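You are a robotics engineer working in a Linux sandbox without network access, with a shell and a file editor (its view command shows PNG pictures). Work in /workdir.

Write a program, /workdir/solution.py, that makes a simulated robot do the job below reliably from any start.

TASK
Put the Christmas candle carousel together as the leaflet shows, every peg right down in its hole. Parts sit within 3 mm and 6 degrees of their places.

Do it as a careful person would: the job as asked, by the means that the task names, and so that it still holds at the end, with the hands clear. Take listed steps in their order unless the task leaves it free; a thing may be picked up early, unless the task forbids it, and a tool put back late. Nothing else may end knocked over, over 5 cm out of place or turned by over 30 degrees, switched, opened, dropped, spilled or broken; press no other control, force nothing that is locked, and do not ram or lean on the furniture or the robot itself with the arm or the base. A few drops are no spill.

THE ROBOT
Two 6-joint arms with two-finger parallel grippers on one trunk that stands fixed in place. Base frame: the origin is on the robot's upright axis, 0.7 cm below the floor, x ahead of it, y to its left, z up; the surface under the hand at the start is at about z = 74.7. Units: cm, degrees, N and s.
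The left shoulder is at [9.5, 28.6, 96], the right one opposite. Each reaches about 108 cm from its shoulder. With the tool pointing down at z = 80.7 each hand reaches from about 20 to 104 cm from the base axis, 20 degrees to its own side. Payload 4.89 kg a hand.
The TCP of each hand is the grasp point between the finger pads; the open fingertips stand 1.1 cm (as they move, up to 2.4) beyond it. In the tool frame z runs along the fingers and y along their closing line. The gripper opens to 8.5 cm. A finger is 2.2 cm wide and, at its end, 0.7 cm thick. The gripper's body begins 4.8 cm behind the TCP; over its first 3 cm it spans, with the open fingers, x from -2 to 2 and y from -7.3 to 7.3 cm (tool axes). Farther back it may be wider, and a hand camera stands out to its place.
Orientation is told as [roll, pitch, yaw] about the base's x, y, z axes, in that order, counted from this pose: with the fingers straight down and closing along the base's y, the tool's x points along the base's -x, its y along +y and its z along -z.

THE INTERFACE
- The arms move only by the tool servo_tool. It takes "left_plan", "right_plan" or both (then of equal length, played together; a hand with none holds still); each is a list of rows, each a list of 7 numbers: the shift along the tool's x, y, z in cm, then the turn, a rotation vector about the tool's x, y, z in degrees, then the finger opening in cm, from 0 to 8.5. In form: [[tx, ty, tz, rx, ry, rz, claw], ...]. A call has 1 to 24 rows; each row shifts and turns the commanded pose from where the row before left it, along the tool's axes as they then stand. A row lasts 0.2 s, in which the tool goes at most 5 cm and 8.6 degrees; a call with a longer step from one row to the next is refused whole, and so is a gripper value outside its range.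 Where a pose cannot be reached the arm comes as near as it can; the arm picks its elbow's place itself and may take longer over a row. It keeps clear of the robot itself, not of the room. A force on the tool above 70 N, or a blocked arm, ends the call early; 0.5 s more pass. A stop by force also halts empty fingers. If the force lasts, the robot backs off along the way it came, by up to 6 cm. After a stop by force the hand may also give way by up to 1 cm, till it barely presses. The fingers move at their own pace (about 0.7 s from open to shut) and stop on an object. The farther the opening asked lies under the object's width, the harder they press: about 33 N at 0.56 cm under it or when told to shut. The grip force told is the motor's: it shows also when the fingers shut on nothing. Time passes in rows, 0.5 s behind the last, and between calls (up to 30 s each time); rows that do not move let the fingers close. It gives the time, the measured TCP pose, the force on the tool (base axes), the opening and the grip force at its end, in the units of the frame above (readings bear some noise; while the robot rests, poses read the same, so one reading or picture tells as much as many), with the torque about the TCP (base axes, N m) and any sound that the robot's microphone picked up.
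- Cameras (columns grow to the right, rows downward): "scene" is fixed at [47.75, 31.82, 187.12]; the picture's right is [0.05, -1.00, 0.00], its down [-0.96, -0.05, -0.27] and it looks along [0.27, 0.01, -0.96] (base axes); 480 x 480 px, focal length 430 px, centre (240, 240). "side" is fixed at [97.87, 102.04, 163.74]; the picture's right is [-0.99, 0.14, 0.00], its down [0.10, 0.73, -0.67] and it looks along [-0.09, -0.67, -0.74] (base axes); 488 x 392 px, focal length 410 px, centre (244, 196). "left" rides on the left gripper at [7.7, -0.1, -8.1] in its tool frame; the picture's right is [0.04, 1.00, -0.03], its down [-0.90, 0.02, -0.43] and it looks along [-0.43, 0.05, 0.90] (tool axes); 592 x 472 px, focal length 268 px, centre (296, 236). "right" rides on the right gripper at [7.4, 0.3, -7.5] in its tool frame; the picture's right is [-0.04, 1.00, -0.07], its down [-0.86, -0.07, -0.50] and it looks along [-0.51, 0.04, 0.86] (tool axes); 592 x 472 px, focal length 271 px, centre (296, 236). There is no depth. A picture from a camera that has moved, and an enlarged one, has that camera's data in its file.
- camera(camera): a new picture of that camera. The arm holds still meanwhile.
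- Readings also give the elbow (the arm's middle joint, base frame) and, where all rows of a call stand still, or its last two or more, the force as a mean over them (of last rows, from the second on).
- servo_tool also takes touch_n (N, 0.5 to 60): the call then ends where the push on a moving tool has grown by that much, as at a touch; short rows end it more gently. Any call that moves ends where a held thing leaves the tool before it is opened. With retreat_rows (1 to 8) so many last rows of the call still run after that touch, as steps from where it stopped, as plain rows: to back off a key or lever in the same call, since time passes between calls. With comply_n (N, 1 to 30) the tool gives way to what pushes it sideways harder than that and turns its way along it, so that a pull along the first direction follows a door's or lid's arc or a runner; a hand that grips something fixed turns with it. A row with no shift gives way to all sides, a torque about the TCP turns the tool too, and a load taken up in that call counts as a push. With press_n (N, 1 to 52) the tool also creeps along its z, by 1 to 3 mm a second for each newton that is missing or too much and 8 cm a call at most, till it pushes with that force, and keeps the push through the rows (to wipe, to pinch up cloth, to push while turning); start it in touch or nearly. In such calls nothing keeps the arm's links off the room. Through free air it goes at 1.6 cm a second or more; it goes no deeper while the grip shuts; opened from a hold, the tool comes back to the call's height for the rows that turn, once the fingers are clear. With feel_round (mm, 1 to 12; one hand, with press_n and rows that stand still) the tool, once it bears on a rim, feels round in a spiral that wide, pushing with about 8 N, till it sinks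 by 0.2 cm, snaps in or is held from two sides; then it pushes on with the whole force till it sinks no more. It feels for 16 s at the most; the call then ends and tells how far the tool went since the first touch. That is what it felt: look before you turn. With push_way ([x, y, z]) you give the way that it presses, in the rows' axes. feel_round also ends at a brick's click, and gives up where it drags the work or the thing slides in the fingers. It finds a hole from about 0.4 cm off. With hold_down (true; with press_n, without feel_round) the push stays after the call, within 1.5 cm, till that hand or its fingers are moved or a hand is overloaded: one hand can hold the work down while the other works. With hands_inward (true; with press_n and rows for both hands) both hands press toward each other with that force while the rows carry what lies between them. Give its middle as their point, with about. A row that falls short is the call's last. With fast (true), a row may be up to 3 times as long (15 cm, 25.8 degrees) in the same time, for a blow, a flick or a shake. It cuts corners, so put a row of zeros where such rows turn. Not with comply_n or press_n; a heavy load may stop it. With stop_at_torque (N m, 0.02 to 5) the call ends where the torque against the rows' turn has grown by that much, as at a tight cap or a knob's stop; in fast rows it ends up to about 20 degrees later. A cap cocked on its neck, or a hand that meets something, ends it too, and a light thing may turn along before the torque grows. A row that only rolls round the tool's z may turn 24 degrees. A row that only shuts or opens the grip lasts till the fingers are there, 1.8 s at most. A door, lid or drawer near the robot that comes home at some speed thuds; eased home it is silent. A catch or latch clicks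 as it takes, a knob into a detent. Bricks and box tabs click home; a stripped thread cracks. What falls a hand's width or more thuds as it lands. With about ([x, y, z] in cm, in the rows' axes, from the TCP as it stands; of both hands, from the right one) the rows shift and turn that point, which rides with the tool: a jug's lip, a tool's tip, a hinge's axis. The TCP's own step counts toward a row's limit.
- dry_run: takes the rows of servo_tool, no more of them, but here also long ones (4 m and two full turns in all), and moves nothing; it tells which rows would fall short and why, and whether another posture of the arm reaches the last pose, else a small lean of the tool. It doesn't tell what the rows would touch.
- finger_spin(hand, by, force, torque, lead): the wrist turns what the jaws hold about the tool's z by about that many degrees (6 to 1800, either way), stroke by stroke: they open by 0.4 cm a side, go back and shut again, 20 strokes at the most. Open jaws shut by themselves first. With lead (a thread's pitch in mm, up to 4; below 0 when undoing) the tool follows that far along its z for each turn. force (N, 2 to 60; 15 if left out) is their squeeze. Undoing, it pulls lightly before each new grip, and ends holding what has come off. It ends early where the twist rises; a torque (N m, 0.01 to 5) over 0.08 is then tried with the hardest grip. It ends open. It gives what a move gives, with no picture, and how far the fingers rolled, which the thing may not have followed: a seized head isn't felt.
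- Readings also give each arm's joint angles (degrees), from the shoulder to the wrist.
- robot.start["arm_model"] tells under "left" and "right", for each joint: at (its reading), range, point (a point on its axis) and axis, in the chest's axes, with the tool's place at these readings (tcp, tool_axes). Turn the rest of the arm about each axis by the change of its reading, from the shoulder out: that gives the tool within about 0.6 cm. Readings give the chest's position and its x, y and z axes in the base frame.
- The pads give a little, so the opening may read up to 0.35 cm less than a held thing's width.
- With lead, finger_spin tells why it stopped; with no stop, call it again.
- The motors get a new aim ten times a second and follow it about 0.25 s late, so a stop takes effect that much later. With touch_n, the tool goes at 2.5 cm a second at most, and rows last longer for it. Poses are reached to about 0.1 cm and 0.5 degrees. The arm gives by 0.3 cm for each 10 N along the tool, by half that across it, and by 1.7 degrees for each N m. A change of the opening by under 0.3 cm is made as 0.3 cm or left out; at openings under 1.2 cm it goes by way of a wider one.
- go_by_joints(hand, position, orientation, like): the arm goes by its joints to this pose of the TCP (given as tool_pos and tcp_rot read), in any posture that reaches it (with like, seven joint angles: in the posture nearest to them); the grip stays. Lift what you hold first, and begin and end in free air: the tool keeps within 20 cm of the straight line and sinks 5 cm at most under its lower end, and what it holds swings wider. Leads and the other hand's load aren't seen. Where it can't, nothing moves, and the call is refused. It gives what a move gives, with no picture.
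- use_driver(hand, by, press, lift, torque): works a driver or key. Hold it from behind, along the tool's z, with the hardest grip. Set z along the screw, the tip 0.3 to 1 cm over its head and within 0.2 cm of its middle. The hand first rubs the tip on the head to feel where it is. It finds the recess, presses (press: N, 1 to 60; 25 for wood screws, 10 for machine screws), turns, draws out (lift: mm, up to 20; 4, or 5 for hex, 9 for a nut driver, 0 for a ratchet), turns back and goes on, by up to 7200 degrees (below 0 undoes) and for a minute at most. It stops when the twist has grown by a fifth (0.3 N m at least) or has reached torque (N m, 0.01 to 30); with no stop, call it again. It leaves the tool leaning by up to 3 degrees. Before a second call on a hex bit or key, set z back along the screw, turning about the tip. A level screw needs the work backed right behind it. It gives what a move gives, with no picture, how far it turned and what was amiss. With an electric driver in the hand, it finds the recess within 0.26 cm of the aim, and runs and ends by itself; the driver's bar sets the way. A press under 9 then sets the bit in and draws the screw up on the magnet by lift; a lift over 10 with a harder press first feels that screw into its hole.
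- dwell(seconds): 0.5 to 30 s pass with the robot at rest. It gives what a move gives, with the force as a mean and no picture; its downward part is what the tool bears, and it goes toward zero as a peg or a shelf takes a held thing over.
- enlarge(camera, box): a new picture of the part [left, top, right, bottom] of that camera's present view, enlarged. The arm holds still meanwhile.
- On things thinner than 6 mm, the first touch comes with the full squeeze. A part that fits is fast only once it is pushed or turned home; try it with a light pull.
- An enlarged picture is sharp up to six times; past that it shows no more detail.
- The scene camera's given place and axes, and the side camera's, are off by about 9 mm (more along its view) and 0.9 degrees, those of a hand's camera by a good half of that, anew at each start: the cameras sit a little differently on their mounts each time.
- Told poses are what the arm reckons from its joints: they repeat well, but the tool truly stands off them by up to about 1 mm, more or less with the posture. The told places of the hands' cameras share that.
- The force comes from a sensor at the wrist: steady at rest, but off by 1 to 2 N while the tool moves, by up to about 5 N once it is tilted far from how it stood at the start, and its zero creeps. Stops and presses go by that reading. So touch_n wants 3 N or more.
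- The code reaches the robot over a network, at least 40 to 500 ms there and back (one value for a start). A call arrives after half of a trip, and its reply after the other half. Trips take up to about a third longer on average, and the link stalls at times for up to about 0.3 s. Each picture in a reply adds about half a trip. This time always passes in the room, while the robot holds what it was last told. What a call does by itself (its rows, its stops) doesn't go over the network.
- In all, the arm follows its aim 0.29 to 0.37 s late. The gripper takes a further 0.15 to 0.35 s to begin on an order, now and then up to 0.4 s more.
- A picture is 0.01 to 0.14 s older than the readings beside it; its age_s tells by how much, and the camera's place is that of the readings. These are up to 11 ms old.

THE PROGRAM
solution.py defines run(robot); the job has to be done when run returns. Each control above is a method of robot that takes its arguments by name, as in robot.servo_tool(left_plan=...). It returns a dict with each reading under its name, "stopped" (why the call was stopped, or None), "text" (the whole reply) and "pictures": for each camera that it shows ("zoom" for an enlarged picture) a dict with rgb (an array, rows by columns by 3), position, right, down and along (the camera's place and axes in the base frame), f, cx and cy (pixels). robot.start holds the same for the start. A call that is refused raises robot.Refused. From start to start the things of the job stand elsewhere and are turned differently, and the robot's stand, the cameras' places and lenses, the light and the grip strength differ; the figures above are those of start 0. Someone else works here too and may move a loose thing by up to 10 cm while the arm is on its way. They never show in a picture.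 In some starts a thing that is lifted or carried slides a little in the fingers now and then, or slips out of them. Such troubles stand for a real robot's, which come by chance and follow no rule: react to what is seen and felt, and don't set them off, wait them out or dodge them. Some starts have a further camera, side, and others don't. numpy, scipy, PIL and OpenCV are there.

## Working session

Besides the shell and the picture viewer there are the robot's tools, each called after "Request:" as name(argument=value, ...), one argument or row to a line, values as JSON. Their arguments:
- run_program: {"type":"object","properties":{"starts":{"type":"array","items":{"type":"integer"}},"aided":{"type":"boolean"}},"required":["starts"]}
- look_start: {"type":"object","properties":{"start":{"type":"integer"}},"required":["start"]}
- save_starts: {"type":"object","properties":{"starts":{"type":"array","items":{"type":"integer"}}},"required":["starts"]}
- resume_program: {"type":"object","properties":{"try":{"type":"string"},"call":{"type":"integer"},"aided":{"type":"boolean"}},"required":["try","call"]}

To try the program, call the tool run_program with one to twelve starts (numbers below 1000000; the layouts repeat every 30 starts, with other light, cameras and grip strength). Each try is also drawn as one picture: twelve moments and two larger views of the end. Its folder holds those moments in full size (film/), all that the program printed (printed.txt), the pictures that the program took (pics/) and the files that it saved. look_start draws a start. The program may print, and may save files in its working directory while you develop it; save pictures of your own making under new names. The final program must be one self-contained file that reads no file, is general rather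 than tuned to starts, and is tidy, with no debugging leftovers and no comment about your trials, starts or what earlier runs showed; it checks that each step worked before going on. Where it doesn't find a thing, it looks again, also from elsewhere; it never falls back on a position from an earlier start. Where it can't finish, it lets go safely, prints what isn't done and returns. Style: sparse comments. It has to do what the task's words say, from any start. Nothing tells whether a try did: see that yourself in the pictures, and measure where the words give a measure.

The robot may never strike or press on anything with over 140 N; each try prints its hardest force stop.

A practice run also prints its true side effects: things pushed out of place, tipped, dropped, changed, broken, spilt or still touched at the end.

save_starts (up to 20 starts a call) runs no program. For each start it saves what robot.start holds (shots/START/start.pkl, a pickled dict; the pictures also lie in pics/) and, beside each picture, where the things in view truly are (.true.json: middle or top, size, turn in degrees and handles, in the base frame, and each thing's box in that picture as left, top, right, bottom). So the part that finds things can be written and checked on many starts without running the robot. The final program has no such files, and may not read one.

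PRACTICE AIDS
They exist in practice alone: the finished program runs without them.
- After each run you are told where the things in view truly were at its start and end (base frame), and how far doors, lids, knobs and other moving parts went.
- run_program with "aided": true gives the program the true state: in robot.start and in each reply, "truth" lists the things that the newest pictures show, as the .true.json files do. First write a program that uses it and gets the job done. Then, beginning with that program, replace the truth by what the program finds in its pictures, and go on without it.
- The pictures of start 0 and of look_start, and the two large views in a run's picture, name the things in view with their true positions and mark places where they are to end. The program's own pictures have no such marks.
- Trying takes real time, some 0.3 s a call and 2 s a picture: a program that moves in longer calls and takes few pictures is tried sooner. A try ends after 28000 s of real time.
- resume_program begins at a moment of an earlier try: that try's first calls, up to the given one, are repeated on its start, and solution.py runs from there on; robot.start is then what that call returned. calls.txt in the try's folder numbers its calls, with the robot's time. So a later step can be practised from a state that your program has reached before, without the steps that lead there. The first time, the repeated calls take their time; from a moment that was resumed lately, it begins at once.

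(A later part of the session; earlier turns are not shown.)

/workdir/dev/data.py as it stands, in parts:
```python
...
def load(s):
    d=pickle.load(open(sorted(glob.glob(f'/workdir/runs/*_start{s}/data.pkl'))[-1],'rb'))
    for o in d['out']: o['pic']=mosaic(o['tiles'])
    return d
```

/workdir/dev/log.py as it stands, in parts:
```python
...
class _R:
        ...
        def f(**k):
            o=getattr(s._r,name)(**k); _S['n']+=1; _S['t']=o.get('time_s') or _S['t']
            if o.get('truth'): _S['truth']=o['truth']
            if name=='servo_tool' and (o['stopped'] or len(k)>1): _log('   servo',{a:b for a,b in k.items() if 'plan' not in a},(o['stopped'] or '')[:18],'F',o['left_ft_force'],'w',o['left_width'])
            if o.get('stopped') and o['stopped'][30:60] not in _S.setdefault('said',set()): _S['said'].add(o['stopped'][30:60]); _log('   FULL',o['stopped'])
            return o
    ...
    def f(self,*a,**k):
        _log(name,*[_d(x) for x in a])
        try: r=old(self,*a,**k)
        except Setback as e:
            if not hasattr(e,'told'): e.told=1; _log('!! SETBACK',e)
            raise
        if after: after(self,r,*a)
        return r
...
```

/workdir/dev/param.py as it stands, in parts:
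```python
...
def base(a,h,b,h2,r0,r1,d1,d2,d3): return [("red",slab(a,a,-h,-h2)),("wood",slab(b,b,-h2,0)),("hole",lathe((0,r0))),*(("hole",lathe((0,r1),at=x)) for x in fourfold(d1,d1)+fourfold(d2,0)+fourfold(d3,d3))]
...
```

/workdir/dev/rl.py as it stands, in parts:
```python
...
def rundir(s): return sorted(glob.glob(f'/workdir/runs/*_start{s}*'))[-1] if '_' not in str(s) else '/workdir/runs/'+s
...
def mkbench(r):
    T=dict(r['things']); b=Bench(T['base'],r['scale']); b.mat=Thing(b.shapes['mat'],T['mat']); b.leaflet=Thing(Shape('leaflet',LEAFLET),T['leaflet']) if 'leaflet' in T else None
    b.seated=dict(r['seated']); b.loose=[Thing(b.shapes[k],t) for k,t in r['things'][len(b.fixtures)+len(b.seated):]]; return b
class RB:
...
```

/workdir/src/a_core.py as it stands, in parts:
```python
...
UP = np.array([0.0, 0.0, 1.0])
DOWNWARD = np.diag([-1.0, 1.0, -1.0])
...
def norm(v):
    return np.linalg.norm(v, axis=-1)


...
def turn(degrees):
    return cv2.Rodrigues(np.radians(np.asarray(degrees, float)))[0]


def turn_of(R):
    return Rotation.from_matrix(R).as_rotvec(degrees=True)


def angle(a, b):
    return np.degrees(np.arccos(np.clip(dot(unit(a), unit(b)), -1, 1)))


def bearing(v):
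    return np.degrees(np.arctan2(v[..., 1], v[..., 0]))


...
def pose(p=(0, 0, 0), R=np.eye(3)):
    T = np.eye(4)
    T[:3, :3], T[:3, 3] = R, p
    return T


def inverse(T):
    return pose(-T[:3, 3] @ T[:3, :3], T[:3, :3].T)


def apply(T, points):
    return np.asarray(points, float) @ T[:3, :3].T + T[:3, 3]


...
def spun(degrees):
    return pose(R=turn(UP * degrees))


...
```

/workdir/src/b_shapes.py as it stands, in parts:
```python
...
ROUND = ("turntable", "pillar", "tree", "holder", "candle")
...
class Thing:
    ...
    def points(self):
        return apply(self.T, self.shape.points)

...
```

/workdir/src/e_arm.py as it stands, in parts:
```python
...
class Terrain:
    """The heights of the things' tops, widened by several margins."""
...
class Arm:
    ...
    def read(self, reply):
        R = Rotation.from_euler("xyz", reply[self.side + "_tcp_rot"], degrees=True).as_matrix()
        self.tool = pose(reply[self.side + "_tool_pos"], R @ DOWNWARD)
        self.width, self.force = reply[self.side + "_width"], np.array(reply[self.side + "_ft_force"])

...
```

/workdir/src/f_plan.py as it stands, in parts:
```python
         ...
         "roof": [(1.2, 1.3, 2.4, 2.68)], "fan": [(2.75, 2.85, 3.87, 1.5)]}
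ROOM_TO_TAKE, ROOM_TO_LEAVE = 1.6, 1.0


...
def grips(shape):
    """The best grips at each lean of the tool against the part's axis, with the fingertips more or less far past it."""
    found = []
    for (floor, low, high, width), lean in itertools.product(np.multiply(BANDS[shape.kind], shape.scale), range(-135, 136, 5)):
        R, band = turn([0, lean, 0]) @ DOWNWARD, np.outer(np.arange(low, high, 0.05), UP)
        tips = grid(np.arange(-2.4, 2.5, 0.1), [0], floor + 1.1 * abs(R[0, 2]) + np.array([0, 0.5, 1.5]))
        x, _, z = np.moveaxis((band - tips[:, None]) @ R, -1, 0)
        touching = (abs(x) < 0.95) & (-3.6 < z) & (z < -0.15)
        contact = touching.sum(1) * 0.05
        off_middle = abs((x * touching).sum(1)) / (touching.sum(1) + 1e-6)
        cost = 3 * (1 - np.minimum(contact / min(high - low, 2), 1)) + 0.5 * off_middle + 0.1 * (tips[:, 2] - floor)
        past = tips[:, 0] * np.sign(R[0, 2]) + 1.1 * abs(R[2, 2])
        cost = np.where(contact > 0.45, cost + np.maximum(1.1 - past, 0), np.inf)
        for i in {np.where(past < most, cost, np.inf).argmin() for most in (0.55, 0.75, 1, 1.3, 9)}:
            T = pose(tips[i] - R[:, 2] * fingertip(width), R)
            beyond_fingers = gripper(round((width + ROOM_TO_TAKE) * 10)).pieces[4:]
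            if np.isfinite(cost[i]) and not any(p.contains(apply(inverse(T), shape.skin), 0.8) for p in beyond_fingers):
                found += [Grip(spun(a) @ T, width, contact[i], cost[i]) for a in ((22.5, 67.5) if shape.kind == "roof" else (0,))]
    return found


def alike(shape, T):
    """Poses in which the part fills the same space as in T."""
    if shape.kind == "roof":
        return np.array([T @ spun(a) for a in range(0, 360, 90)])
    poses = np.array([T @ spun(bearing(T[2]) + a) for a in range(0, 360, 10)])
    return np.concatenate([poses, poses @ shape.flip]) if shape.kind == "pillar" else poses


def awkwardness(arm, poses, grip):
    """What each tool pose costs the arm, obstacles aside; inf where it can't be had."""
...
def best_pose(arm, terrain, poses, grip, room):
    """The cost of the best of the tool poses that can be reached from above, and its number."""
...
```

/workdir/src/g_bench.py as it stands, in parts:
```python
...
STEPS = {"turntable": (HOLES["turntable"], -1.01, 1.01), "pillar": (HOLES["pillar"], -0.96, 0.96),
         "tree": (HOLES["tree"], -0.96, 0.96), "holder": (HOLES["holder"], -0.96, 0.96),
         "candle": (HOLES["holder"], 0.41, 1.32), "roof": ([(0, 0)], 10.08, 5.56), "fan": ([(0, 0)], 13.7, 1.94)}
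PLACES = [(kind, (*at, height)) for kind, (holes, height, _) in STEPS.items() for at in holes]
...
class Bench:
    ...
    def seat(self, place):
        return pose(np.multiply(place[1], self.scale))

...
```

```bash
cd /workdir && cat runs/009_start91/log.txt | cut -c1-220 | tail -n +150 | grep -v "fit take\|fit aligned" ; grep -v "fit \|servo" runs/009_start105/log.txt | cut -c1-1000
```

```text
[264 361 513]    servo {'touch_n': 6}  F [0.1, -0.5, 0.9] w 3.6
[265 363 515]    -> grip(lean 35 c0.9 cost0.8) w 1.97 q [  7.   2. -12. -36.]
[268 367 521]    fit measure group [82] d [0.06 0.03 0.01] [-0. -0.  0.] sup 0.64 shown 0.27
[268 367 521]    fit measure holder [82, 83] d [ 0.01 -0.03 -0.09] [ 0.1 -2.6 -0. ] sup 0.76 shown 1.28
[268 367 521] press_in base@[79.7 34.3 76.6] t0   
[270 371 527]    servo {'touch_n': 6} stopped in row 8 ( F [-1.0, 0.1, 0.4] w 1.97
[270 371 527]    -> True off [-0.05 -0.01  0.02] q [-14. -17.  34. -61.]
[271 372 530] take holder@[38.4 11.8 75.5] t48  
[279 383 540]    servo {'touch_n': 6}  F [-1.3, -0.1, -0.5] w 3.57
[280 385 545]    -> grip(lean 15 c0.7 cost1.0) w 1.91 q [-38. -26.  21.  -6.]
[283 391 554]    fit measure group [87] d [-0.09 -0.11 -0.02] [0. 0. 0.] sup 0.69 shown 0.31
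[283 391 554]    fit measure holder [87, 88] d [-0.04 -0.07  0.09] [ 0.1 -5.9  0. ] sup 0.71 shown 0.93
[286 393 558]    fit measure group [89] d [ 0.02  0.03 -0.01] [ 0.  0. -0.] sup 0.73 shown 0.21
[286 393 558]    fit measure holder [89, 90] d [0.01 0.06 0.12] [ 0.  -2.3  0. ] sup 0.65 shown 0.82
[286 393 558] press_in base@[79.6 34.2 76.6] t0   
[288 396 562]    servo {'touch_n': 6} stopped in row 5 ( F [0.4, -0.5, 2.0] w 1.91
[288 396 562]    -> False off [ 0.   -0.03  1.06] q [ 15.  -1.  -7. -99.]
[292 401 571]    fit measure group [91] d [0.02 0.01 0.  ] [-0.   0.  -0.1] sup 0.64 shown 0.19
[292 401 571]    fit measure holder [91, 92] d [-0.05  0.07 -0.28] [0. 1. 0.] sup 0.78 shown 0.84
[292 401 571] press_in base@[79.6 34.2 76.6] t0   
[294 404 577]    servo {'touch_n': 6} stopped in row 5 ( F [0.1, -0.3, 1.5] w 1.88
[296 406 583]    servo {'touch_n': 6} stopped in row 5 ( F [-0.2, -0.5, 1.6] w 1.88
[298 410 590]    servo {'touch_n': 6} stopped in row 8 ( F [-0.6, 0.0, 1.1] w 1.88
[298 410 590]    -> True off [-0.14  0.01  0.01] q [ 15.   3.  -7. -68.]
[299 411 592] take holder@[59.1 18.5 76.7] t49  
[307 422 603]    servo {'touch_n': 6}  F [-0.1, 0.3, 0.5] w 3.6
[308 424 605]    -> grip(lean 60 c0.9 cost0.7) w 1.97 q [-10.  15.  -2. -29.]
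[309 426 608]    servo {} stopped in row 5 ( F [0.0, -0.2, 0.3] w 1.13
[310 427 610] survey
[346 450 641]    fit find_base group [96, 97, 98, 99, 100, 101, 102] d [0.03 0.07 0.05] [-0.1 -0.   0.1] sup 0.65 shown 6.81
[346 450 641] find_parts 
[346 450 644]    views [96, 97, 98, 99, 100, 101, 102] scale 1.020 base@[79.7 34.3 76.6] t0 mat z 75.53 seated 12 loose 7 roof@[82.7 54.4 76.8] t1 m0.60; fan@[102.1  66.5  78. ] t0 m0.63; candle@[63.5 17.2 78.6] t1 m0.62
[346 450 644] take holder@[59.5 18.7 76.7] t45  
[354 468 659]    servo {'touch_n': 6}  F [-0.3, -0.1, 1.0] w 3.6
[355 469 663]    -> grip(lean 40 c0.9 cost0.7) w 1.97 q [ -7.   3.  -6. 112.]
[358 474 672]    fit measure group [106] d [ 0.06 -0.02 -0.  ] [ 0. -0.  0.] sup 0.60 shown 0.54
[358 474 672]    fit measure holder [106, 107] d [ 0.01  0.   -0.06] [-0.2  0.8 -0. ] sup 0.76 shown 1.26
[358 474 672] press_in base@[79.7 34.3 76.6] t0   
[360 478 678]    servo {'touch_n': 6} stopped in row 8 ( F [0.8, 1.2, 1.4] w 1.91
[360 478 678]    -> True off [-0.03 -0.   -0.  ] q [ 6. 41. -2. -2.]
[361 479 682] take candle@[53.2  9.7 78.6] t3  
[369 491 692]    servo {'touch_n': 6}  F [-0.5, -0.1, 0.6] w 2.93
[370 492 694]    -> grip(lean 0 c2.4 cost0.0) w 1.36 q [-20.  -0.  -1.   1.]
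[373 497 700]    fit measure group [111] d [-0.1  -0.01 -0.01] [ 0. -0. -0.] sup 0.60 shown 0.33
[373 497 700]    fit measure candle [111, 112] d [0.03 0.04 0.15] [-0.2 -0.3 -0. ] sup 0.70 shown 0.84
[373 497 700] press_in base@[79.6 34.3 76.6] t0   
[375 502 708]    servo {'touch_n': 6} stopped in row 9 ( F [-0.1, -0.4, 1.7] w 1.36
[375 502 708]    -> True off [-0.01  0.06 -0.04] q [  4.  -1.   0. -24.]
[376 503 712] take candle@[58.9 12.1 78.5] t2  
[384 515 723]    servo {'touch_n': 6}  F [-0.3, -0.8, 0.7] w 2.99
[385 516 726]    -> grip(lean 0 c2.4 cost0.0) w 1.36 q [-17.   0.   0.  -0.]
[388 520 733]    fit measure group [116] d [ 0.08 -0.01 -0.02] [-0. -0.  0.] sup 0.59 shown 0.32
[388 520 733]    fit measure candle [116, 117] d [ 0.1  -0.06  0.04] [-0.2  0.8 -0. ] sup 0.73 shown 1.07
[388 520 733] press_in base@[79.7 34.3 76.6] t0   
[390 524 744]    servo {'touch_n': 6} stopped in row 10  F [0.2, -0.2, 1.2] w 1.36
[390 524 744]    FULL stopped in row 10 (left hand): the force on the tool changed by as much as was asked; the commanded pose now lies on the row's line, as far along as the tool got
[390 524 744]    -> True off [ 0.02 -0.02 -0.17] q [ -3.   1.  -1. -61.]
[391 526 750] take candle@[63.5 17.2 78.6] t1  
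[399 537 763]    servo {'touch_n': 6}  F [0.0, 0.0, 0.6] w 2.99
[400 539 765]    -> grip(lean 0 c2.4 cost0.0) w 1.36 q [-11.   1.   0.  -0.]
[403 544 773]    fit measure group [121] d [-0.13 -0.02 -0.  ] [-0.   0.  -0.2] sup 0.64 shown 0.32
[403 544 774]    fit measure candle [121, 122] d [ 0.1   0.08 -0.58] [ 0.4 -4.1  0. ] sup 0.45 shown 1.08
[406 546 778]    fit measure group [123] d [-0.01  0.01 -0.01] [-0.  0. -0.] sup 0.66 shown 0.30
[406 546 778]    fit measure candle [123, 124] d [0.14 0.2  0.29] [0.2 8.2 0. ] sup 0.54 shown 0.93
[409 552 786]    fit measure group [125] d [ 0.06 -0.05  0.  ] [-0.  0.  0.] sup 0.74 shown 0.29
[409 552 787]    fit measure candle [125, 126] d [-0.04  0.25  0.22] [-0.3 -2.6 -0. ] sup 0.80 shown 0.82
[409 552 787] press_in base@[79.6 34.2 76.6] t0   
[411 556 796]    servo {'touch_n': 6} stopped in row 9 ( F [-0.1, -0.5, 1.5] w 1.36
[411 556 796]    -> True off [ 0.02  0.03 -0.17] q [ 13.  -0.  -2. -88.]
[412 557 800] take candle@[68.1 22.3 78.6] t2  
[420 569 813]    servo {'touch_n': 6}  F [-0.5, -0.5, 0.2] w 2.96
[421 571 814]    -> grip(lean 0 c2.4 cost0.0) w 1.36 q [-6. -1. -0. -0.]
[424 573 819]    fit measure group [130] d [0.03 0.1  0.  ] [-0.  0.  0.] sup 0.70 shown 0.26
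[424 573 819]    fit measure candle [130, 131] d [0.15 0.04 0.09] [-0.2  1.6 -0. ] sup 0.75 shown 0.81
[424 573 819] press_in base@[79.6 34.3 76.6] t0   
[426 577 829]    servo {'touch_n': 6} stopped in row 10  F [-0.2, -0.4, 0.7] w 1.36
[426 577 829]    -> True off [-0.04 -0.02 -0.06] q [5. 1. 0. 4.]
[427 578 834] take roof@[82.7 54.4 76.8] t1  
[435 589 847]    servo {'touch_n': 6}  F [-0.3, -0.6, 0.8] w 4.35
[436 591 852]    -> grip(lean 0 c1.1 cost0.1) w 2.52 q [ 19.  -0.   0. -19.]
[439 594 860]    fit measure group [135] d [-0.02  0.03 -0.  ] [0.  0.  0.1] sup 0.71 shown 0.43
[439 594 860]    fit measure roof [135, 136] d [ 0.02 -0.04 -0.05] [0. 0. 0.] sup 0.75 shown 1.61
[439 594 860] press_in base@[79.6 34.3 76.6] t0   
[441 599 867]    servo {'touch_n': 6}  F [-0.6, -0.8, 0.0] w 2.52
[442 603 874]    servo {'touch_n': 6} stopped in row 13  F [-0.4, -0.5, 1.3] w 2.52
[442 603 874]    -> True off [-0.04  0.   -0.03] q [  4.  -0.   0. -24.]
[443 604 878] take fan@[102.1  66.5  78. ] t0  
[449 611 886] !! SETBACK the fan is no longer where it was
[449 611 886] survey
[485 633 921]    fit find_base group [140, 141, 142, 143, 144, 145, 146] d [0.04 0.01 0.01] [0.1 0.1 0. ] sup 0.61 shown 6.86
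[485 633 921] find_parts 
[485 633 926]    views [140, 141, 142, 143, 144, 145, 146] scale 1.020 base@[79.7 34.3 76.6] t0 mat z 75.53 seated 18 loose 1 fan@[102.   66.5  78. ] t0 m0.62
[486 644 935] end cpu 81
[53 63 66] find_parts 
[53 63 83]    views [2, 4, 6, 8, 10, 1, 16] scale 1.006 base@[80.5 31.4 76.4] t0 mat z 75.36 seated 0 loose 19 roof@[84.7 56.  76.6] t1 m0.66; fan@[106.1  55.6  77.8] t2 m0.65; turntable@[94.  40.4 83.8] t0 m0.60; tree@[61.1 14.2 78.4] t1 m0.69; tree@[43.9 26.1 75.3] t102 m0.57; tree@[61.8 31.5 78.5] t1 m0.54; tree@[65.2 -9.4 75.8] t75 m0.52; candle@[60.4  8.6 78.5] t2 m0.64; candle@[65.2 13.4 78.3] t0 m0.63; candle@[70.  18.1 78.4] t1 m0.60; candle@[53.9  5.5 78.4] t2 m0.53; holder@[54.  -5.3 75.5] t2 m0.69; holder@[75.  50.4 75.3] t47 m0.67; holder@[44.3 16.4 76.8] t2 m0.64; holder@[39.3  9.1 75.3] t48 m0.56; pillar@[73.  15.1 81.5] t0 m0.73; pillar@[62.6  5.3 81.5] t0 m0.71; pillar@[70.   8.6 81.7] t0 m0.70; pillar@[60.4 -0.9 81.6] t0 m0.65
[53 63 84] take turntable@[94.  40.4 83.8] t0  
[61 102 113]    -> grip(lean 5 c3.5 cost0.0) w 0.56 q [ 8.  5. -1. -9.]
[64 105 119] press_in base@[80.5 31.3 76.4] t0   
[66 110 125]    FULL stopped in row 8 (left hand): the force on the tool changed by as much as was asked; the commanded pose now lies on the row's line, as far along as the tool got
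[66 110 125]    -> True off [ 0.02 -0.05 -0.04] q [2. 5. 0. 3.]
[67 112 130] take pillar@[60.4 -0.9 81.6] t0  
[76 129 149]    -> grip(lean 0 c2.0 cost0.0) w 1.47 q [-27.  -0.   0.   4.]
[79 134 160] press_in base@[80.5 31.4 76.4] t0   
[81 139 167]    -> True off [ 0.01 -0.03  0.03] q [ 1. -1.  0.  4.]
[82 141 171] take pillar@[62.6  5.3 81.5] t0  
[91 158 189]    -> grip(lean 0 c2.0 cost0.0) w 1.47 q [-22.   0.  -0.  -0.]
[94 164 200] press_in base@[80.5 31.4 76.4] t0   
[96 169 207]    -> True off [-0.09 -0.    0.  ] q [ 6.  0.  1. 69.]
[97 171 213] take pillar@[70.   8.6 81.7] t0  
[106 188 232]    -> grip(lean 0 c2.0 cost0.0) w 1.47 q [-17.   0.   0.  -0.]
[109 194 243] press_in base@[80.5 31.4 76.4] t0   
[111 199 250]    -> True off [-0.01 -0.08 -0.01] q [-2. -0. -0. 67.]
[112 201 254] take pillar@[73.  15.1 81.5] t0  
[121 218 271]    -> grip(lean 0 c2.0 cost0.0) w 1.47 q [-11.   0.   0.  -5.]
[124 221 277] press_in base@[80.6 31.4 76.4] t0   
[126 227 283]    -> True off [-0.01 -0.02  0.02] q [3. 0. 0. 2.]
[127 228 289] take tree@[61.8 31.5 78.5] t1  
[136 246 307]    -> grip(lean 10 c0.8 cost0.6) w 2.42 q [2. 9. 1. 8.]
[139 251 316] press_in base@[80.6 31.3 76.4] t0   
[141 256 323]    -> True off [-0.05  0.06 -0.01] q [ 10.   6.  -8. -55.]
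[142 258 327] take tree@[61.1 14.2 78.4] t1  
[151 277 349]    -> grip(lean 10 c0.9 cost0.2) w 2.42 q [-13.  10.  -2. -13.]
[154 281 359] press_in base@[80.6 31.4 76.4] t0   
[156 287 367]    -> True off [-0.01 -0.06  0.02] q [-4.  8.  7. 38.]
[157 289 371] survey
[193 327 424] find_parts 
[193 327 426]    views [52, 53, 54, 55, 56, 57, 58] scale 1.006 base@[80.6 31.3 76.4] t0 mat z 75.36 seated 7 loose 12 roof@[84.7 55.9 76.6] t1 m0.65; fan@[106.1  55.5  77.8] t2 m0.68; tree@[43.9 26.1 75.2] t102 m0.59; tree@[65.2 -9.3 75.8] t75 m0.54; candle@[60.4  8.6 78.4] t2 m0.61; candle@[65.2 13.4 78.4] t2 m0.60; candle@[70.  18.1 78.4] t1 m0.68; candle@[54.   5.4 78.4] t0 m0.55; holder@[54.  -5.3 75.5] t2 m0.68; holder@[75.1 50.4 75.3] t46 m0.67; holder@[44.3 16.4 76.7] t1 m0.66; holder@[39.3  9.1 75.3] t47 m0.64
[193 327 426] survey
[229 370 475] find_parts 
[229 370 476]    views [59, 60, 61, 62, 63, 64, 65] scale 1.006 base@[80.6 31.3 76.4] t0 mat z 75.36 seated 7 loose 12 roof@[84.7 55.9 76.6] t1 m0.67; fan@[106.1  55.5  77.8] t2 m0.67; tree@[43.9 26.1 75.2] t102 m0.61; tree@[65.1 -9.3 75.8] t75 m0.55; candle@[60.4  8.7 78.4] t1 m0.62; candle@[65.2 13.4 78.4] t1 m0.63; candle@[70.  18.1 78.4] t1 m0.67; candle@[54.   5.4 78.4] t1 m0.54; holder@[54.  -5.3 75.5] t2 m0.71; holder@[75.  50.4 75.3] t46 m0.68; holder@[44.3 16.3 76.7] t1 m0.68; holder@[39.3  9.1 75.3] t47 m0.63
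[229 370 476] survey
[265 412 524] find_parts 
[265 412 525]    views [66, 67, 68, 69, 70, 71, 72] scale 1.006 base@[80.6 31.4 76.4] t0 mat z 75.36 seated 7 loose 12 roof@[84.7 55.9 76.6] t1 m0.66; fan@[106.1  55.5  77.8] t2 m0.69; tree@[43.9 26.1 75.2] t102 m0.60; tree@[65.1 -9.3 75.8] t75 m0.56; candle@[60.4  8.5 78.3] t1 m0.61; candle@[65.2 13.4 78.4] t0 m0.63; candle@[70.  18.1 78.4] t1 m0.65; candle@[54.   5.5 78.4] t1 m0.54; holder@[54.  -5.3 75.5] t2 m0.69; holder@[75.1 50.4 75.3] t46 m0.68; holder@[44.3 16.4 76.7] t1 m0.67; holder@[39.3  9.1 75.3] t47 m0.65
[266 420 529] end cpu 45
```

```bash
cd /workdir && grep "fan" runs/009_start91/log.txt | grep fit; python3 dev/rl.py 91 137 138 139
```

```text
[447 608 883]    fit take fan [137, 138] d [-0.05 -0.    0.05] [-0.3  0.4  0.1] sup 0.78 shown 1.31
[449 611 886]    fit take fan [137, 138, 139] d [-0.14 -0.03 -0.19] [-1.5  1.3 -2.6] sup 0.23 shown 2.24
[449 611 886]    fit take fan [139] d [-0.01 -0.02 -0.02] [ 0.4  0.1 -0.3] sup 0.21 shown 0.97
```

View /workdir/v/a.png

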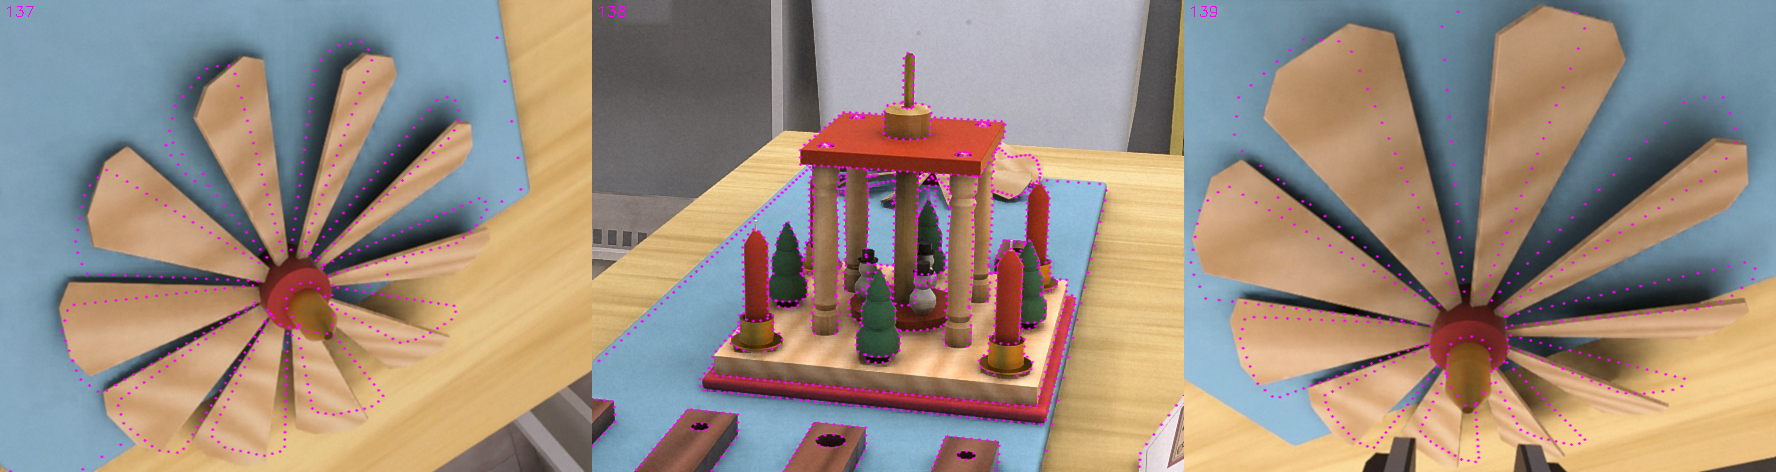

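```bash
cd /workdir && python3 - <<'E'
import re
p='src/f_plan.py'; s=open(p).read()
s=s.replace('''ROOM_TO_TAKE, ROOM_TO_LEAVE = 1.6, 1.0
''','''# For parts that are not round: the turn after which they look the same, and the sides from which they are gripped.
SYMMETRY = {"roof": (90, (22.5, 67.5)), "fan": (36, (0, 12, 24))}
ROOM_TO_TAKE, ROOM_TO_LEAVE = 1.6, 1.0
''')
s=s.replace('''for a in ((22.5, 67.5) if shape.kind == "roof" else (0,))]''','''for a in sides]''')
s=s.replace('''    found = []
    for (floor''','''    found, sides = [], (0,) if shape.kind in ROUND else SYMMETRY[shape.kind][1]
    for (floor''')
s=s.replace('''    if shape.kind == "roof":
        return np.array([T @ spun(a) for a in range(0, 360, 90)])''','''    if shape.kind not in ROUND:
        return np.array([T @ spun(a) for a in range(0, 360, SYMMETRY[shape.kind][0])])''')
open(p,'w').write(s)
E
cat > dev/t7.py <<'E'
from rl import *
d=rundir(105); r=pickle.load(open(d+'/survey193.pkl','rb')); b=mkbench(r); arm=Arm(RB(d),'left')
ter=lambda w=None:Terrain([t for t in b.things if t is not w],b.floor)
parts=[t for t in b.loose if t.kind=='tree']; targets=[b.base.T@b.seat(p) for p in b.open_places if p[0]=='tree']
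T=[ter(p) for p in parts]+[ter()]
sh=parts[0].shape
print(b.floor,[(p.axis,p.centre,p.points[:,2].min()) for p in parts])
for g in grips(sh):
    lean=turn_of(g.T[:3,:3]@DOWNWARD)[1]
    if abs(lean)<25 or round(lean)%10: continue
    print('%4.0f c%.2f cost %.1f'%(lean,g.contact,g.cost),g.T[:3,3],['%.1f/%.1f'%(awkwardness(arm,alike(sh,P)@g.T,g).min(),best_pose(arm,T[min(i,2)],alike(sh,P)@g.T,g,1.6 if i<2 else 1)[0]) for i,P in enumerate([p.T for p in parts]+targets)])
E
python3 dev/t7.py
```

```text
74.20547032233635 [(array([-0.67,  0.72, -0.21]), array([43.92, 26.14, 75.22]), np.float64(74.12742648468583)), (array([ 0.68, -0.69,  0.27]), array([65.15, -9.34, 75.78]), np.float64(74.22155893725686))]
-130 c0.90 cost 0.1 [-1.03  0.    1.09] ['1.2/inf', '2.5/inf', 'inf/inf', 'inf/inf']
-130 c0.60 cost 2.1 [-2.03  0.    1.09] ['1.2/1.2', '2.5/inf', 'inf/inf', 'inf/inf']
-130 c0.85 cost 0.9 [-1.83  0.    1.09] ['1.2/1.2', '2.5/inf', 'inf/inf', 'inf/inf']
-130 c0.90 cost 0.5 [-1.63  0.    1.09] ['1.2/1.2', '2.5/inf', 'inf/inf', 'inf/inf']
-130 c0.90 cost 0.2 [-1.33  0.    0.59] ['1.2/1.2', '2.5/inf', 'inf/inf', 'inf/inf']
-120 c0.90 cost 0.1 [-1.46  0.    1.04] ['0.8/0.8', '1.7/inf', 'inf/inf', 'inf/inf']
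-120 c0.85 cost 1.0 [-1.96  0.    1.54] ['0.8/0.8', '1.7/inf', 'inf/inf', 'inf/inf']
-120 c0.60 cost 2.1 [-2.16  0.    1.54] ['0.8/0.8', '1.7/inf', 'inf/inf', 'inf/inf']
-120 c0.90 cost 0.3 [-1.66  0.    1.04] ['0.8/0.8', '1.7/inf', 'inf/inf', 'inf/inf']
-110 c0.90 cost 0.6 [-1.94  0.    1.5 ] ['0.5/0.5', '1.0/10.0', 'inf/inf', 'inf/inf']
-110 c0.90 cost 0.3 [-1.64  0.    1.5 ] ['0.5/0.5', '1.0/inf', 'inf/inf', 'inf/inf']
-110 c0.90 cost 0.1 [-1.34  0.    1.5 ] ['0.5/0.5', '1.0/inf', 'inf/inf', 'inf/inf']
-110 c0.65 cost 1.9 [-2.14  0.    2.  ] ['0.5/0.5', '1.0/1.4', 'inf/inf', 'inf/inf']
-100 c0.90 cost 0.3 [-1.55  0.    1.95] ['0.5/0.5', '0.5/1.5', 'inf/inf', 'inf/inf']
-100 c0.90 cost 0.2 [-1.25  0.    1.95] ['0.5/0.5', '0.5/inf', 'inf/inf', 'inf/inf']
-100 c0.90 cost 0.1 [-0.15  0.    1.95] ['0.5/inf', '0.5/inf', 'inf/inf', 'inf/inf']
-100 c0.90 cost 0.9 [-2.05  0.    1.95] ['0.5/0.5', '0.5/0.8', 'inf/inf', 'inf/inf']
-100 c0.90 cost 0.7 [-1.85  0.    1.95] ['0.5/0.5', '0.5/0.8', 'inf/inf', 'inf/inf']
 -90 c0.90 cost 0.3 [-1.28  0.    2.38] ['0.6/inf', '0.2/1.2', 'inf/inf', 'inf/inf']
 -90 c0.90 cost 0.5 [-1.48  0.    2.38] ['0.6/0.6', '0.2/1.2', 'inf/inf', 'inf/inf']
 -90 c0.90 cost 0.7 [-1.68  0.    2.38] ['0.6/0.6', '0.2/1.2', 'inf/inf', 'inf/inf']
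 -90 c0.90 cost 0.9 [-1.88  0.    2.38] ['0.6/0.6', '0.2/0.5', 'inf/inf', 'inf/inf']
 -80 c0.90 cost 0.5 [-1.55  0.    2.77] ['inf/inf', '0.0/1.0', 'inf/inf', 'inf/inf']
 -80 c0.90 cost 0.9 [-2.05  0.    2.77] ['inf/inf', '0.0/0.3', 'inf/inf', 'inf/inf']
 -80 c0.90 cost 0.8 [-1.85  0.    2.77] ['inf/inf', '0.0/1.0', 'inf/inf', 'inf/inf']
 -70 c0.50 cost 2.0 [-1.94  0.    3.13] ['inf/inf', '0.0/1.0', '4.0/inf', '4.0/inf']
 -70 c0.90 cost 0.5 [-1.64  0.    3.13] ['inf/inf', '0.0/1.0', '4.0/inf', '4.0/inf']
 -60 c0.90 cost 0.4 [-1.46  0.    3.42] ['inf/inf', '0.2/inf', '2.9/4.2', '2.9/inf']
 -60 c0.60 cost 1.4 [-1.66  0.    3.42] ['inf/inf', '0.2/inf', '2.9/4.2', '2.9/inf']
 -50 c0.90 cost 0.4 [-1.13  0.    3.65] ['inf/inf', '0.7/inf', '2.0/3.4', '2.0/3.5']
 -50 c0.65 cost 1.1 [-1.33  0.    3.65] ['inf/inf', '0.7/inf', '2.0/3.3', '2.0/3.5']
 -40 c0.60 cost 1.2 [-1.13  0.    3.81] ['inf/inf', 'inf/inf', '1.3/2.6', '1.3/2.5']
 -40 c0.90 cost 0.4 [-0.73  0.    3.81] ['inf/inf', 'inf/inf', '1.3/2.7', '1.3/2.7']
 -30 c0.60 cost 1.1 [-0.89  0.    3.89] ['inf/inf', 'inf/inf', '0.7/1.9', '0.7/1.5']
 -30 c0.90 cost 0.4 [-0.39  0.    3.89] ['inf/inf', 'inf/inf', '0.7/2.1', '0.7/2.2']
  30 c0.90 cost 0.4 [0.39 0.   3.89] ['inf/inf', 'inf/inf', '0.8/1.8', '0.8/1.8']
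  30 c0.60 cost 1.1 [0.89 0.   3.89] ['inf/inf', 'inf/inf', '0.8/1.5', '0.8/1.0']
  40 c0.90 cost 0.4 [0.73 0.   3.81] ['inf/inf', 'inf/inf', '1.4/2.4', '1.4/2.4']
  40 c0.60 cost 1.2 [1.13 0.   3.81] ['inf/inf', 'inf/inf', '1.4/2.4', '1.4/2.0']
  50 c0.65 cost 1.1 [1.33 0.   3.65] ['inf/inf', '1.5/inf', '2.1/3.2', '2.1/3.1']
  50 c0.90 cost 0.4 [1.13 0.   3.65] ['inf/inf', '1.5/inf', '2.1/3.2', '2.1/3.1']
  60 c0.60 cost 1.4 [1.66 0.   3.42] ['inf/inf', '0.9/inf', '3.0/4.1', '3.0/4.0']
  60 c0.90 cost 0.4 [1.46 0.   3.42] ['inf/inf', '0.9/inf', '3.0/4.1', '3.0/4.0']
  70 c0.90 cost 0.5 [1.64 0.   3.13] ['inf/inf', '0.7/inf', '4.0/inf', '4.0/5.0']
  70 c0.50 cost 2.0 [1.94 0.   3.13] ['inf/inf', '0.7/inf', '4.0/inf', '4.0/5.0']
  80 c0.90 cost 0.5 [1.55 0.   2.77] ['inf/inf', '0.7/inf', 'inf/inf', 'inf/inf']
  80 c0.90 cost 0.8 [1.85 0.   2.77] ['inf/inf', '0.7/inf', 'inf/inf', 'inf/inf']
  80 c0.90 cost 0.9 [2.05 0.   2.77] ['inf/inf', '0.7/inf', 'inf/inf', 'inf/inf']
  90 c0.90 cost 0.3 [-0.02  0.    2.38] ['0.2/inf', '0.9/inf', 'inf/inf', 'inf/inf']
  90 c0.90 cost 0.3 [1.08 0.   2.38] ['0.2/inf', '0.9/inf', 'inf/inf', 'inf/inf']
  90 c0.90 cost 0.4 [1.38 0.   2.38] ['0.2/inf', '0.9/1.9', 'inf/inf', 'inf/inf']
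  90 c0.90 cost 0.7 [1.68 0.   2.38] ['0.2/0.2', '0.9/1.9', 'inf/inf', 'inf/inf']
  90 c0.90 cost 0.9 [1.88 0.   2.38] ['0.2/0.2', '0.9/1.1', 'inf/inf', 'inf/inf']
 100 c0.90 cost 0.1 [0.15 0.   1.95] ['0.1/inf', '1.2/inf', 'inf/inf', 'inf/inf']
 100 c0.90 cost 0.2 [1.25 0.   1.95] ['0.1/0.1', '1.2/inf', 'inf/inf', 'inf/inf']
 100 c0.90 cost 0.3 [1.55 0.   1.95] ['0.1/0.1', '1.2/2.2', 'inf/inf', 'inf/inf']
 100 c0.90 cost 0.7 [1.85 0.   1.95] ['0.1/0.1', '1.2/1.5', 'inf/inf', 'inf/inf']
 100 c0.90 cost 0.9 [2.05 0.   1.95] ['0.1/0.1', '1.2/1.5', 'inf/inf', 'inf/inf']
 110 c0.90 cost 0.3 [1.64 0.   1.5 ] ['0.1/0.1', '1.8/inf', 'inf/inf', 'inf/inf']
 110 c0.90 cost 0.1 [1.34 0.   1.5 ] ['0.1/0.1', '1.8/inf', 'inf/inf', 'inf/inf']
 110 c0.65 cost 1.9 [2.14 0.   2.  ] ['0.1/0.1', '1.8/2.0', 'inf/inf', 'inf/inf']
 110 c0.90 cost 0.6 [1.94 0.   1.5 ] ['0.1/0.1', '1.8/inf', 'inf/inf', 'inf/inf']
 120 c0.80 cost 1.3 [2.06 0.   1.54] ['0.3/0.3', '2.4/2.7', 'inf/inf', 'inf/inf']
 120 c0.90 cost 0.8 [1.86 0.   1.54] ['0.3/0.3', '2.4/2.7', 'inf/inf', 'inf/inf']
 120 c0.90 cost 0.3 [1.66 0.   1.04] ['0.3/0.3', '2.4/inf', 'inf/inf', 'inf/inf']
 120 c0.90 cost 0.1 [1.46 0.   1.04] ['0.3/0.3', '2.4/inf', 'inf/inf', 'inf/inf']
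 130 c0.90 cost 0.5 [1.63 0.   1.09] ['0.7/0.7', '3.3/inf', 'inf/inf', 'inf/inf']
 130 c0.85 cost 0.9 [1.83 0.   1.09] ['0.7/0.7', '3.3/inf', 'inf/inf', 'inf/inf']
 130 c0.60 cost 2.1 [2.03 0.   1.09] ['0.7/0.7', '3.3/inf', 'inf/inf', 'inf/inf']
 130 c0.90 cost 0.1 [1.03 0.   1.09] ['0.7/inf', '3.3/inf', 'inf/inf', 'inf/inf']
 130 c0.90 cost 0.2 [1.33 0.   0.59] ['0.7/0.7', '3.3/inf', 'inf/inf', 'inf/inf']
```

```bash
cd /workdir
ls shots/20 shots/20/pics; python3 - <<'E'
import cv2,glob,numpy as np
ims=[]
for s in (20,9,11,28,10,24,2,19):
    im=cv2.imread(glob.glob(f'/workdir/shots/{s}/pics/*scene.png')[0]); cv2.putText(im,str(s),(5,20),0,.7,(255,0,255),2); ims.append(im[:430])
cv2.imwrite('/workdir/v/a.png',np.vstack([np.hstack(ims[:4]),np.hstack(ims[4:])]))
E
```

```text
shots/20:
pics
start.pkl

shots/20/pics:
000_left.json
000_left.png
000_left.true.json
000_right.json
000_right.png
000_right.true.json
000_scene.json
000_scene.png
000_scene.true.json
000_side.json
000_side.png
000_side.true.json
```

View /workdir/v/a.png

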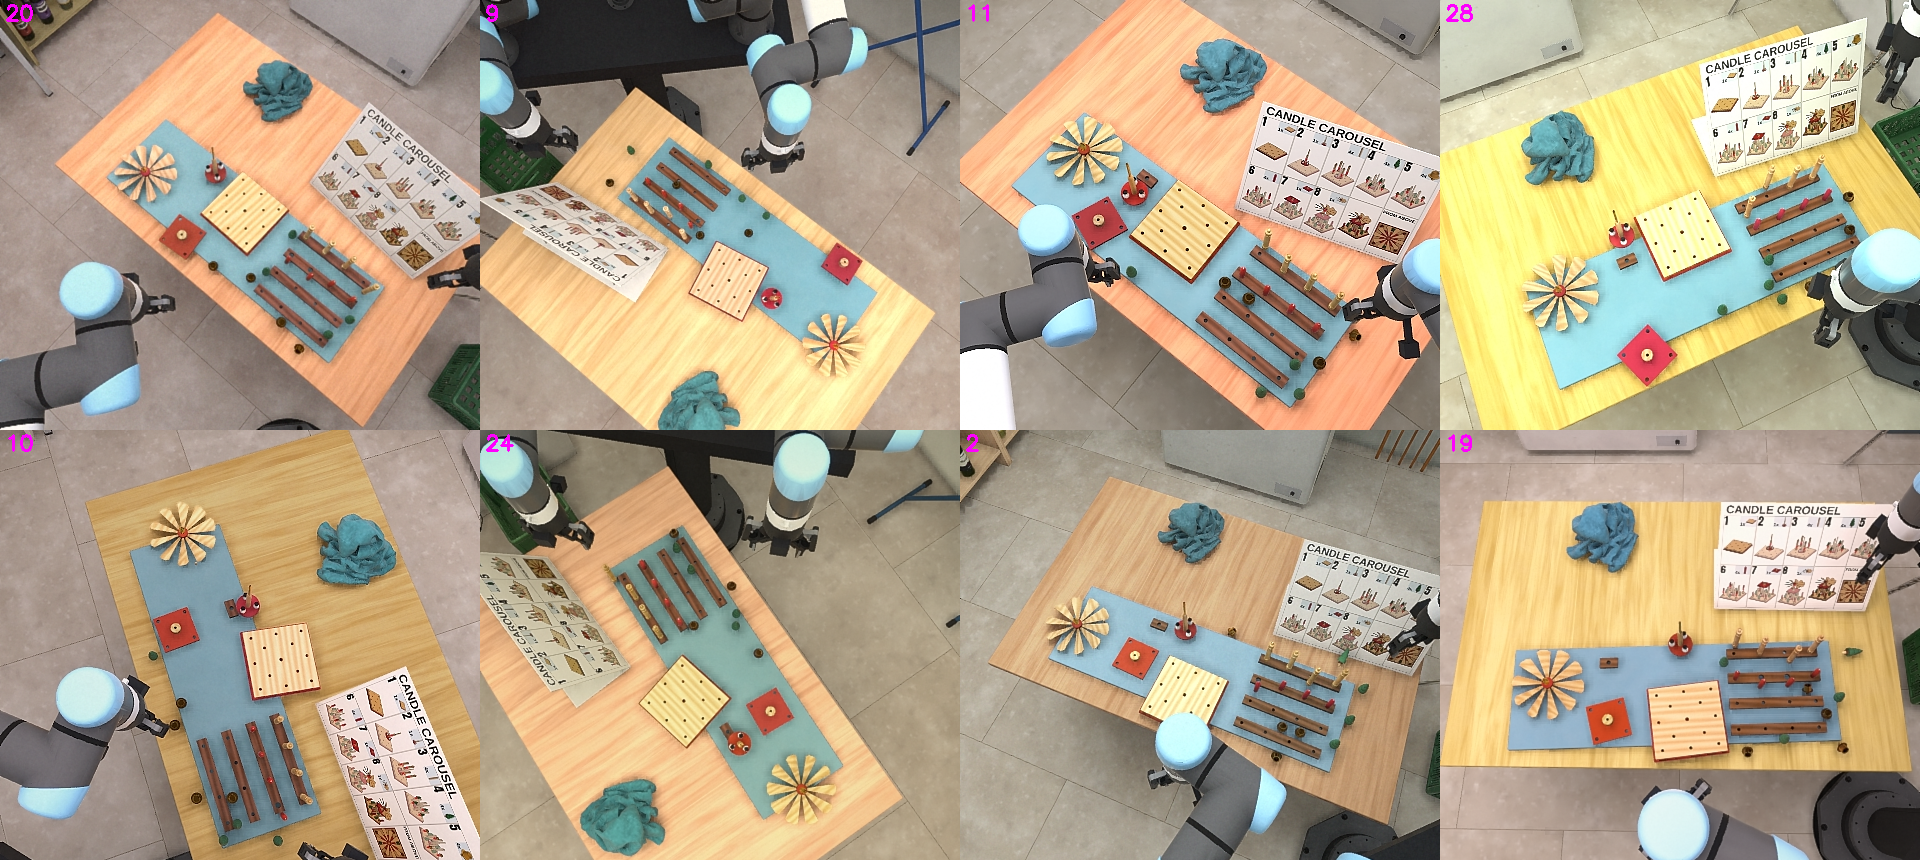

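```bash
cd /workdir && cat > dev/t8.py <<'E'
from rl import *
d=rundir(105); r=pickle.load(open(d+'/survey193.pkl','rb')); b=mkbench(r); arm=Arm(RB(d),'left')
b.loose=[]; b.leaflet=None; fl=b.floor; z=b.base.T[2,3]
for L in (66,76,82,86,90,94):
  for yaw in (10,25,45):
    b.base.T=pose([6+L,42,z],turn(UP*yaw)); b.seated={}; out=[]
    for kind in STEPS:
        cs=[]
        for p in sorted([p for p in PLACES if p[0]==kind],key=lambda p:-(b.base.T@b.seat(p))[0,3]):
            T=Terrain([b.base]+b.mounted,fl); sh=b.shapes[kind]; P=alike(sh,b.base.T@b.seat(p)); G=grips(sh)
            lb=[awkwardness(arm,P@g.T,g).min()+g.cost for g in G]; best=(np.inf,0)
            for i in np.argsort(lb):
                if lb[i]>=best[0]: break
                best=min(best,(best_pose(arm,T,P@G[i].T,G[i],1)[0]+G[i].cost,angle(G[i].T[:3,2],-UP)))
            cs.append(best); b.seated[p]=b.seat(p)
        out.append('%s %.1f(%d)'%(kind[:4],*max(cs)))
    print(L,yaw,*out)
E
python3 dev/t8.py; python3 - <<'E'
import sys; sys.path.insert(0,'/workdir/dev')
from rl import *
for l in (0,1,2,3,8,9,10,13,14,15,16,20,22,24,27):
    b=mkbench(pickle.load(open(f'/workdir/dev/lay{l}.pkl','rb'))); M=inverse(b.mat.T)
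    print(l,'mat',b.mat.T[:3,3],round(bearing(b.mat.T[:3,0])),'base',apply(M,b.base.T[:3,3])[:2],round((bearing((M@b.base.T)[:3,0])+45)%90-45),'L %.0f'%norm(b.base.T[:2,3]-(6,42)),'shL',apply(M,[6,42,96])[:2],'shR',apply(M,[6,-42,96])[:2],'leaf',apply(M,b.leaflet.T[:3,3])[:2])
E
```

```text
66 10 turn 0.0(0) pill 0.0(0) tree 1.7(25) hold 0.8(4) cand 0.3(0) roof 0.3(0) fan 0.1(0)
66 25 turn 0.0(0) pill 0.1(0) tree 1.6(14) hold 0.8(4) cand 0.3(0) roof 0.3(0) fan 0.1(0)
66 45 turn 0.0(0) pill 0.1(0) tree 1.1(9) hold 0.8(4) cand 0.3(0) roof 1.0(0) fan 0.1(0)
76 10 turn 0.0(0) pill 0.0(0) tree 2.8(14) hold 0.8(4) cand 0.3(0) roof 0.3(0) fan 0.1(0)
76 25 turn 0.0(0) pill 0.1(0) tree 1.8(14) hold 0.8(4) cand 0.3(0) roof 0.3(0) fan 0.1(0)
76 45 turn 0.0(0) pill 0.1(0) tree 1.1(9) hold 0.8(4) cand 0.3(0) roof 1.0(0) fan 0.1(0)
82 10 turn 0.0(0) pill 0.0(0) tree 9.3(0) hold 1.4(0) cand 0.9(4) roof 0.3(0) fan 0.1(0)
82 25 turn 0.0(0) pill 0.1(0) tree 9.3(0) hold 4.8(4) cand 1.1(4) roof 0.3(0) fan 0.1(0)
82 45 turn 0.0(0) pill 0.2(0) tree 1.8(4) hold 5.0(4) cand 1.5(4) roof 1.0(0) fan 0.1(0)
86 10 turn 0.0(4) pill 0.4(9) tree inf(0) hold 5.6(34) cand 2.2(9) roof 0.4(0) fan 0.5(4)
86 25 turn 0.0(4) pill 0.4(9) tree 9.5(9) hold 6.8(39) cand 3.4(50) roof 0.4(0) fan 0.5(4)
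86 45 turn 0.0(4) pill 0.4(9) tree 7.0(59) hold inf(0) cand inf(0) roof 1.2(0) fan 0.5(4)
90 10 turn 0.1(9) pill 0.9(25) tree inf(0) hold 11.8(45) cand 2.9(45) roof 1.0(14) fan 0.8(14)
90 25 turn 0.1(9) pill 0.8(14) tree inf(0) hold inf(0) cand 6.5(54) roof 0.9(9) fan 0.8(14)
90 45 turn 0.1(9) pill 0.9(14) tree inf(0) hold inf(0) cand inf(0) roof 1.7(9) fan 0.8(14)
94 10 turn 0.4(19) pill 2.1(39) tree inf(0) hold inf(0) cand 6.0(50) roof 1.2(19) fan 1.3(25)
94 25 turn 0.4(19) pill 3.7(59) tree inf(0) hold inf(0) cand inf(0) roof 1.2(19) fan 1.3(25)
94 45 turn 0.4(19) pill 4.4(25) tree inf(0) hold inf(0) cand inf(0) roof 2.0(19) fan 1.3(25)
0 mat [78.76 32.77 75.91] 49 base [-1.12 -2.57] 8 L 75 shL [-41.02  60.8 ] shR [-104.19    5.43] leaf [-31.59 -22.77]
1 mat [76.86 36.72 75.72] 48 base [-0.01 -3.89] 0 L 74 shL [-43.82  55.94] shR [-105.92   -0.63] leaf [-31.43 -18.77]
2 mat [76.85 38.05 76.14] 46 base [0.87 9.17] -2 L 65 shL [-46.31  53.76] shR [-106.8    -4.52] leaf [-36.68 -21.19]
3 mat [73.09 35.02 75.31] 51 base [ 1.33 -3.91] 2 L 71 shL [-37.24  56.24] shR [-102.1     2.87] leaf [-29.11 -19.37]
8 mat [78.33 35.04 76.01] 50 base [-0.01 -3.68] 0 L 76 shL [-40.77  60.15] shR [-105.47    6.58] leaf [-24.51 -21.81]
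9 mat [78.17 30.86 75.84] 45 base [  2.99 -11.86] 11 L 84 shL [-42.96  59.04] shR [-102.55   -0.16] leaf [-38.67 -18.1 ]
10 mat [79.45 28.9  75.94] 48 base [ -1.17 -16.29] -9 L 88 shL [-39.1   63.54] shR [-101.8     7.64] leaf [-35.78 -21.7 ]
13 mat [76.51 35.45 75.9 ] 47 base [-0.06 -3.94] 0 L 74 shL [-43.73  55.7 ] shR [-104.72   -2.06] leaf [-29.33 -23.58]
14 mat [73.   35.06 75.84] 50 base [ 0.82 -1.3 ] 10 L 69 shL [-37.75  55.79] shR [-102.1     1.81] leaf [-24.8  -16.07]
15 mat [79.11 32.26 75.5 ] 45 base [ 0.34 -1.52] -7 L 75 shL [-44.96  58.47] shR [-104.21   -1.08] leaf [-29.66 -22.04]
16 mat [79.48 31.82 75.9 ] 45 base [ 1.7  -1.72] -8 L 77 shL [-44.93  59.03] shR [-104.16   -0.54] leaf [-35.7  -18.83]
20 mat [90.56 13.34 75.19] 45 base [ 2.27 -5.01] -2 L 95 shL [-40.11  79.77] shR [-99.08  19.94] leaf [-27.41 -23.5 ]
22 mat [79.29 34.29 75.49] 47 base [-2.24 -3.17] -3 L 75 shL [-43.87  59.21] shR [-105.76    2.41] leaf [-31.89 -24.73]
24 mat [80.94 26.78 75.11] 43 base [  3.01 -14.26] 15 L 90 shL [-44.9  61.9] shR [-101.72    0.03] leaf [-34.79 -23.86]
27 mat [74.77 39.56 74.21] 50 base [-0.05 -3.96] 0 L 72 shL [-41.87  54.61] shR [-106.68    1.17] leaf [-19.54 -24.87]
```

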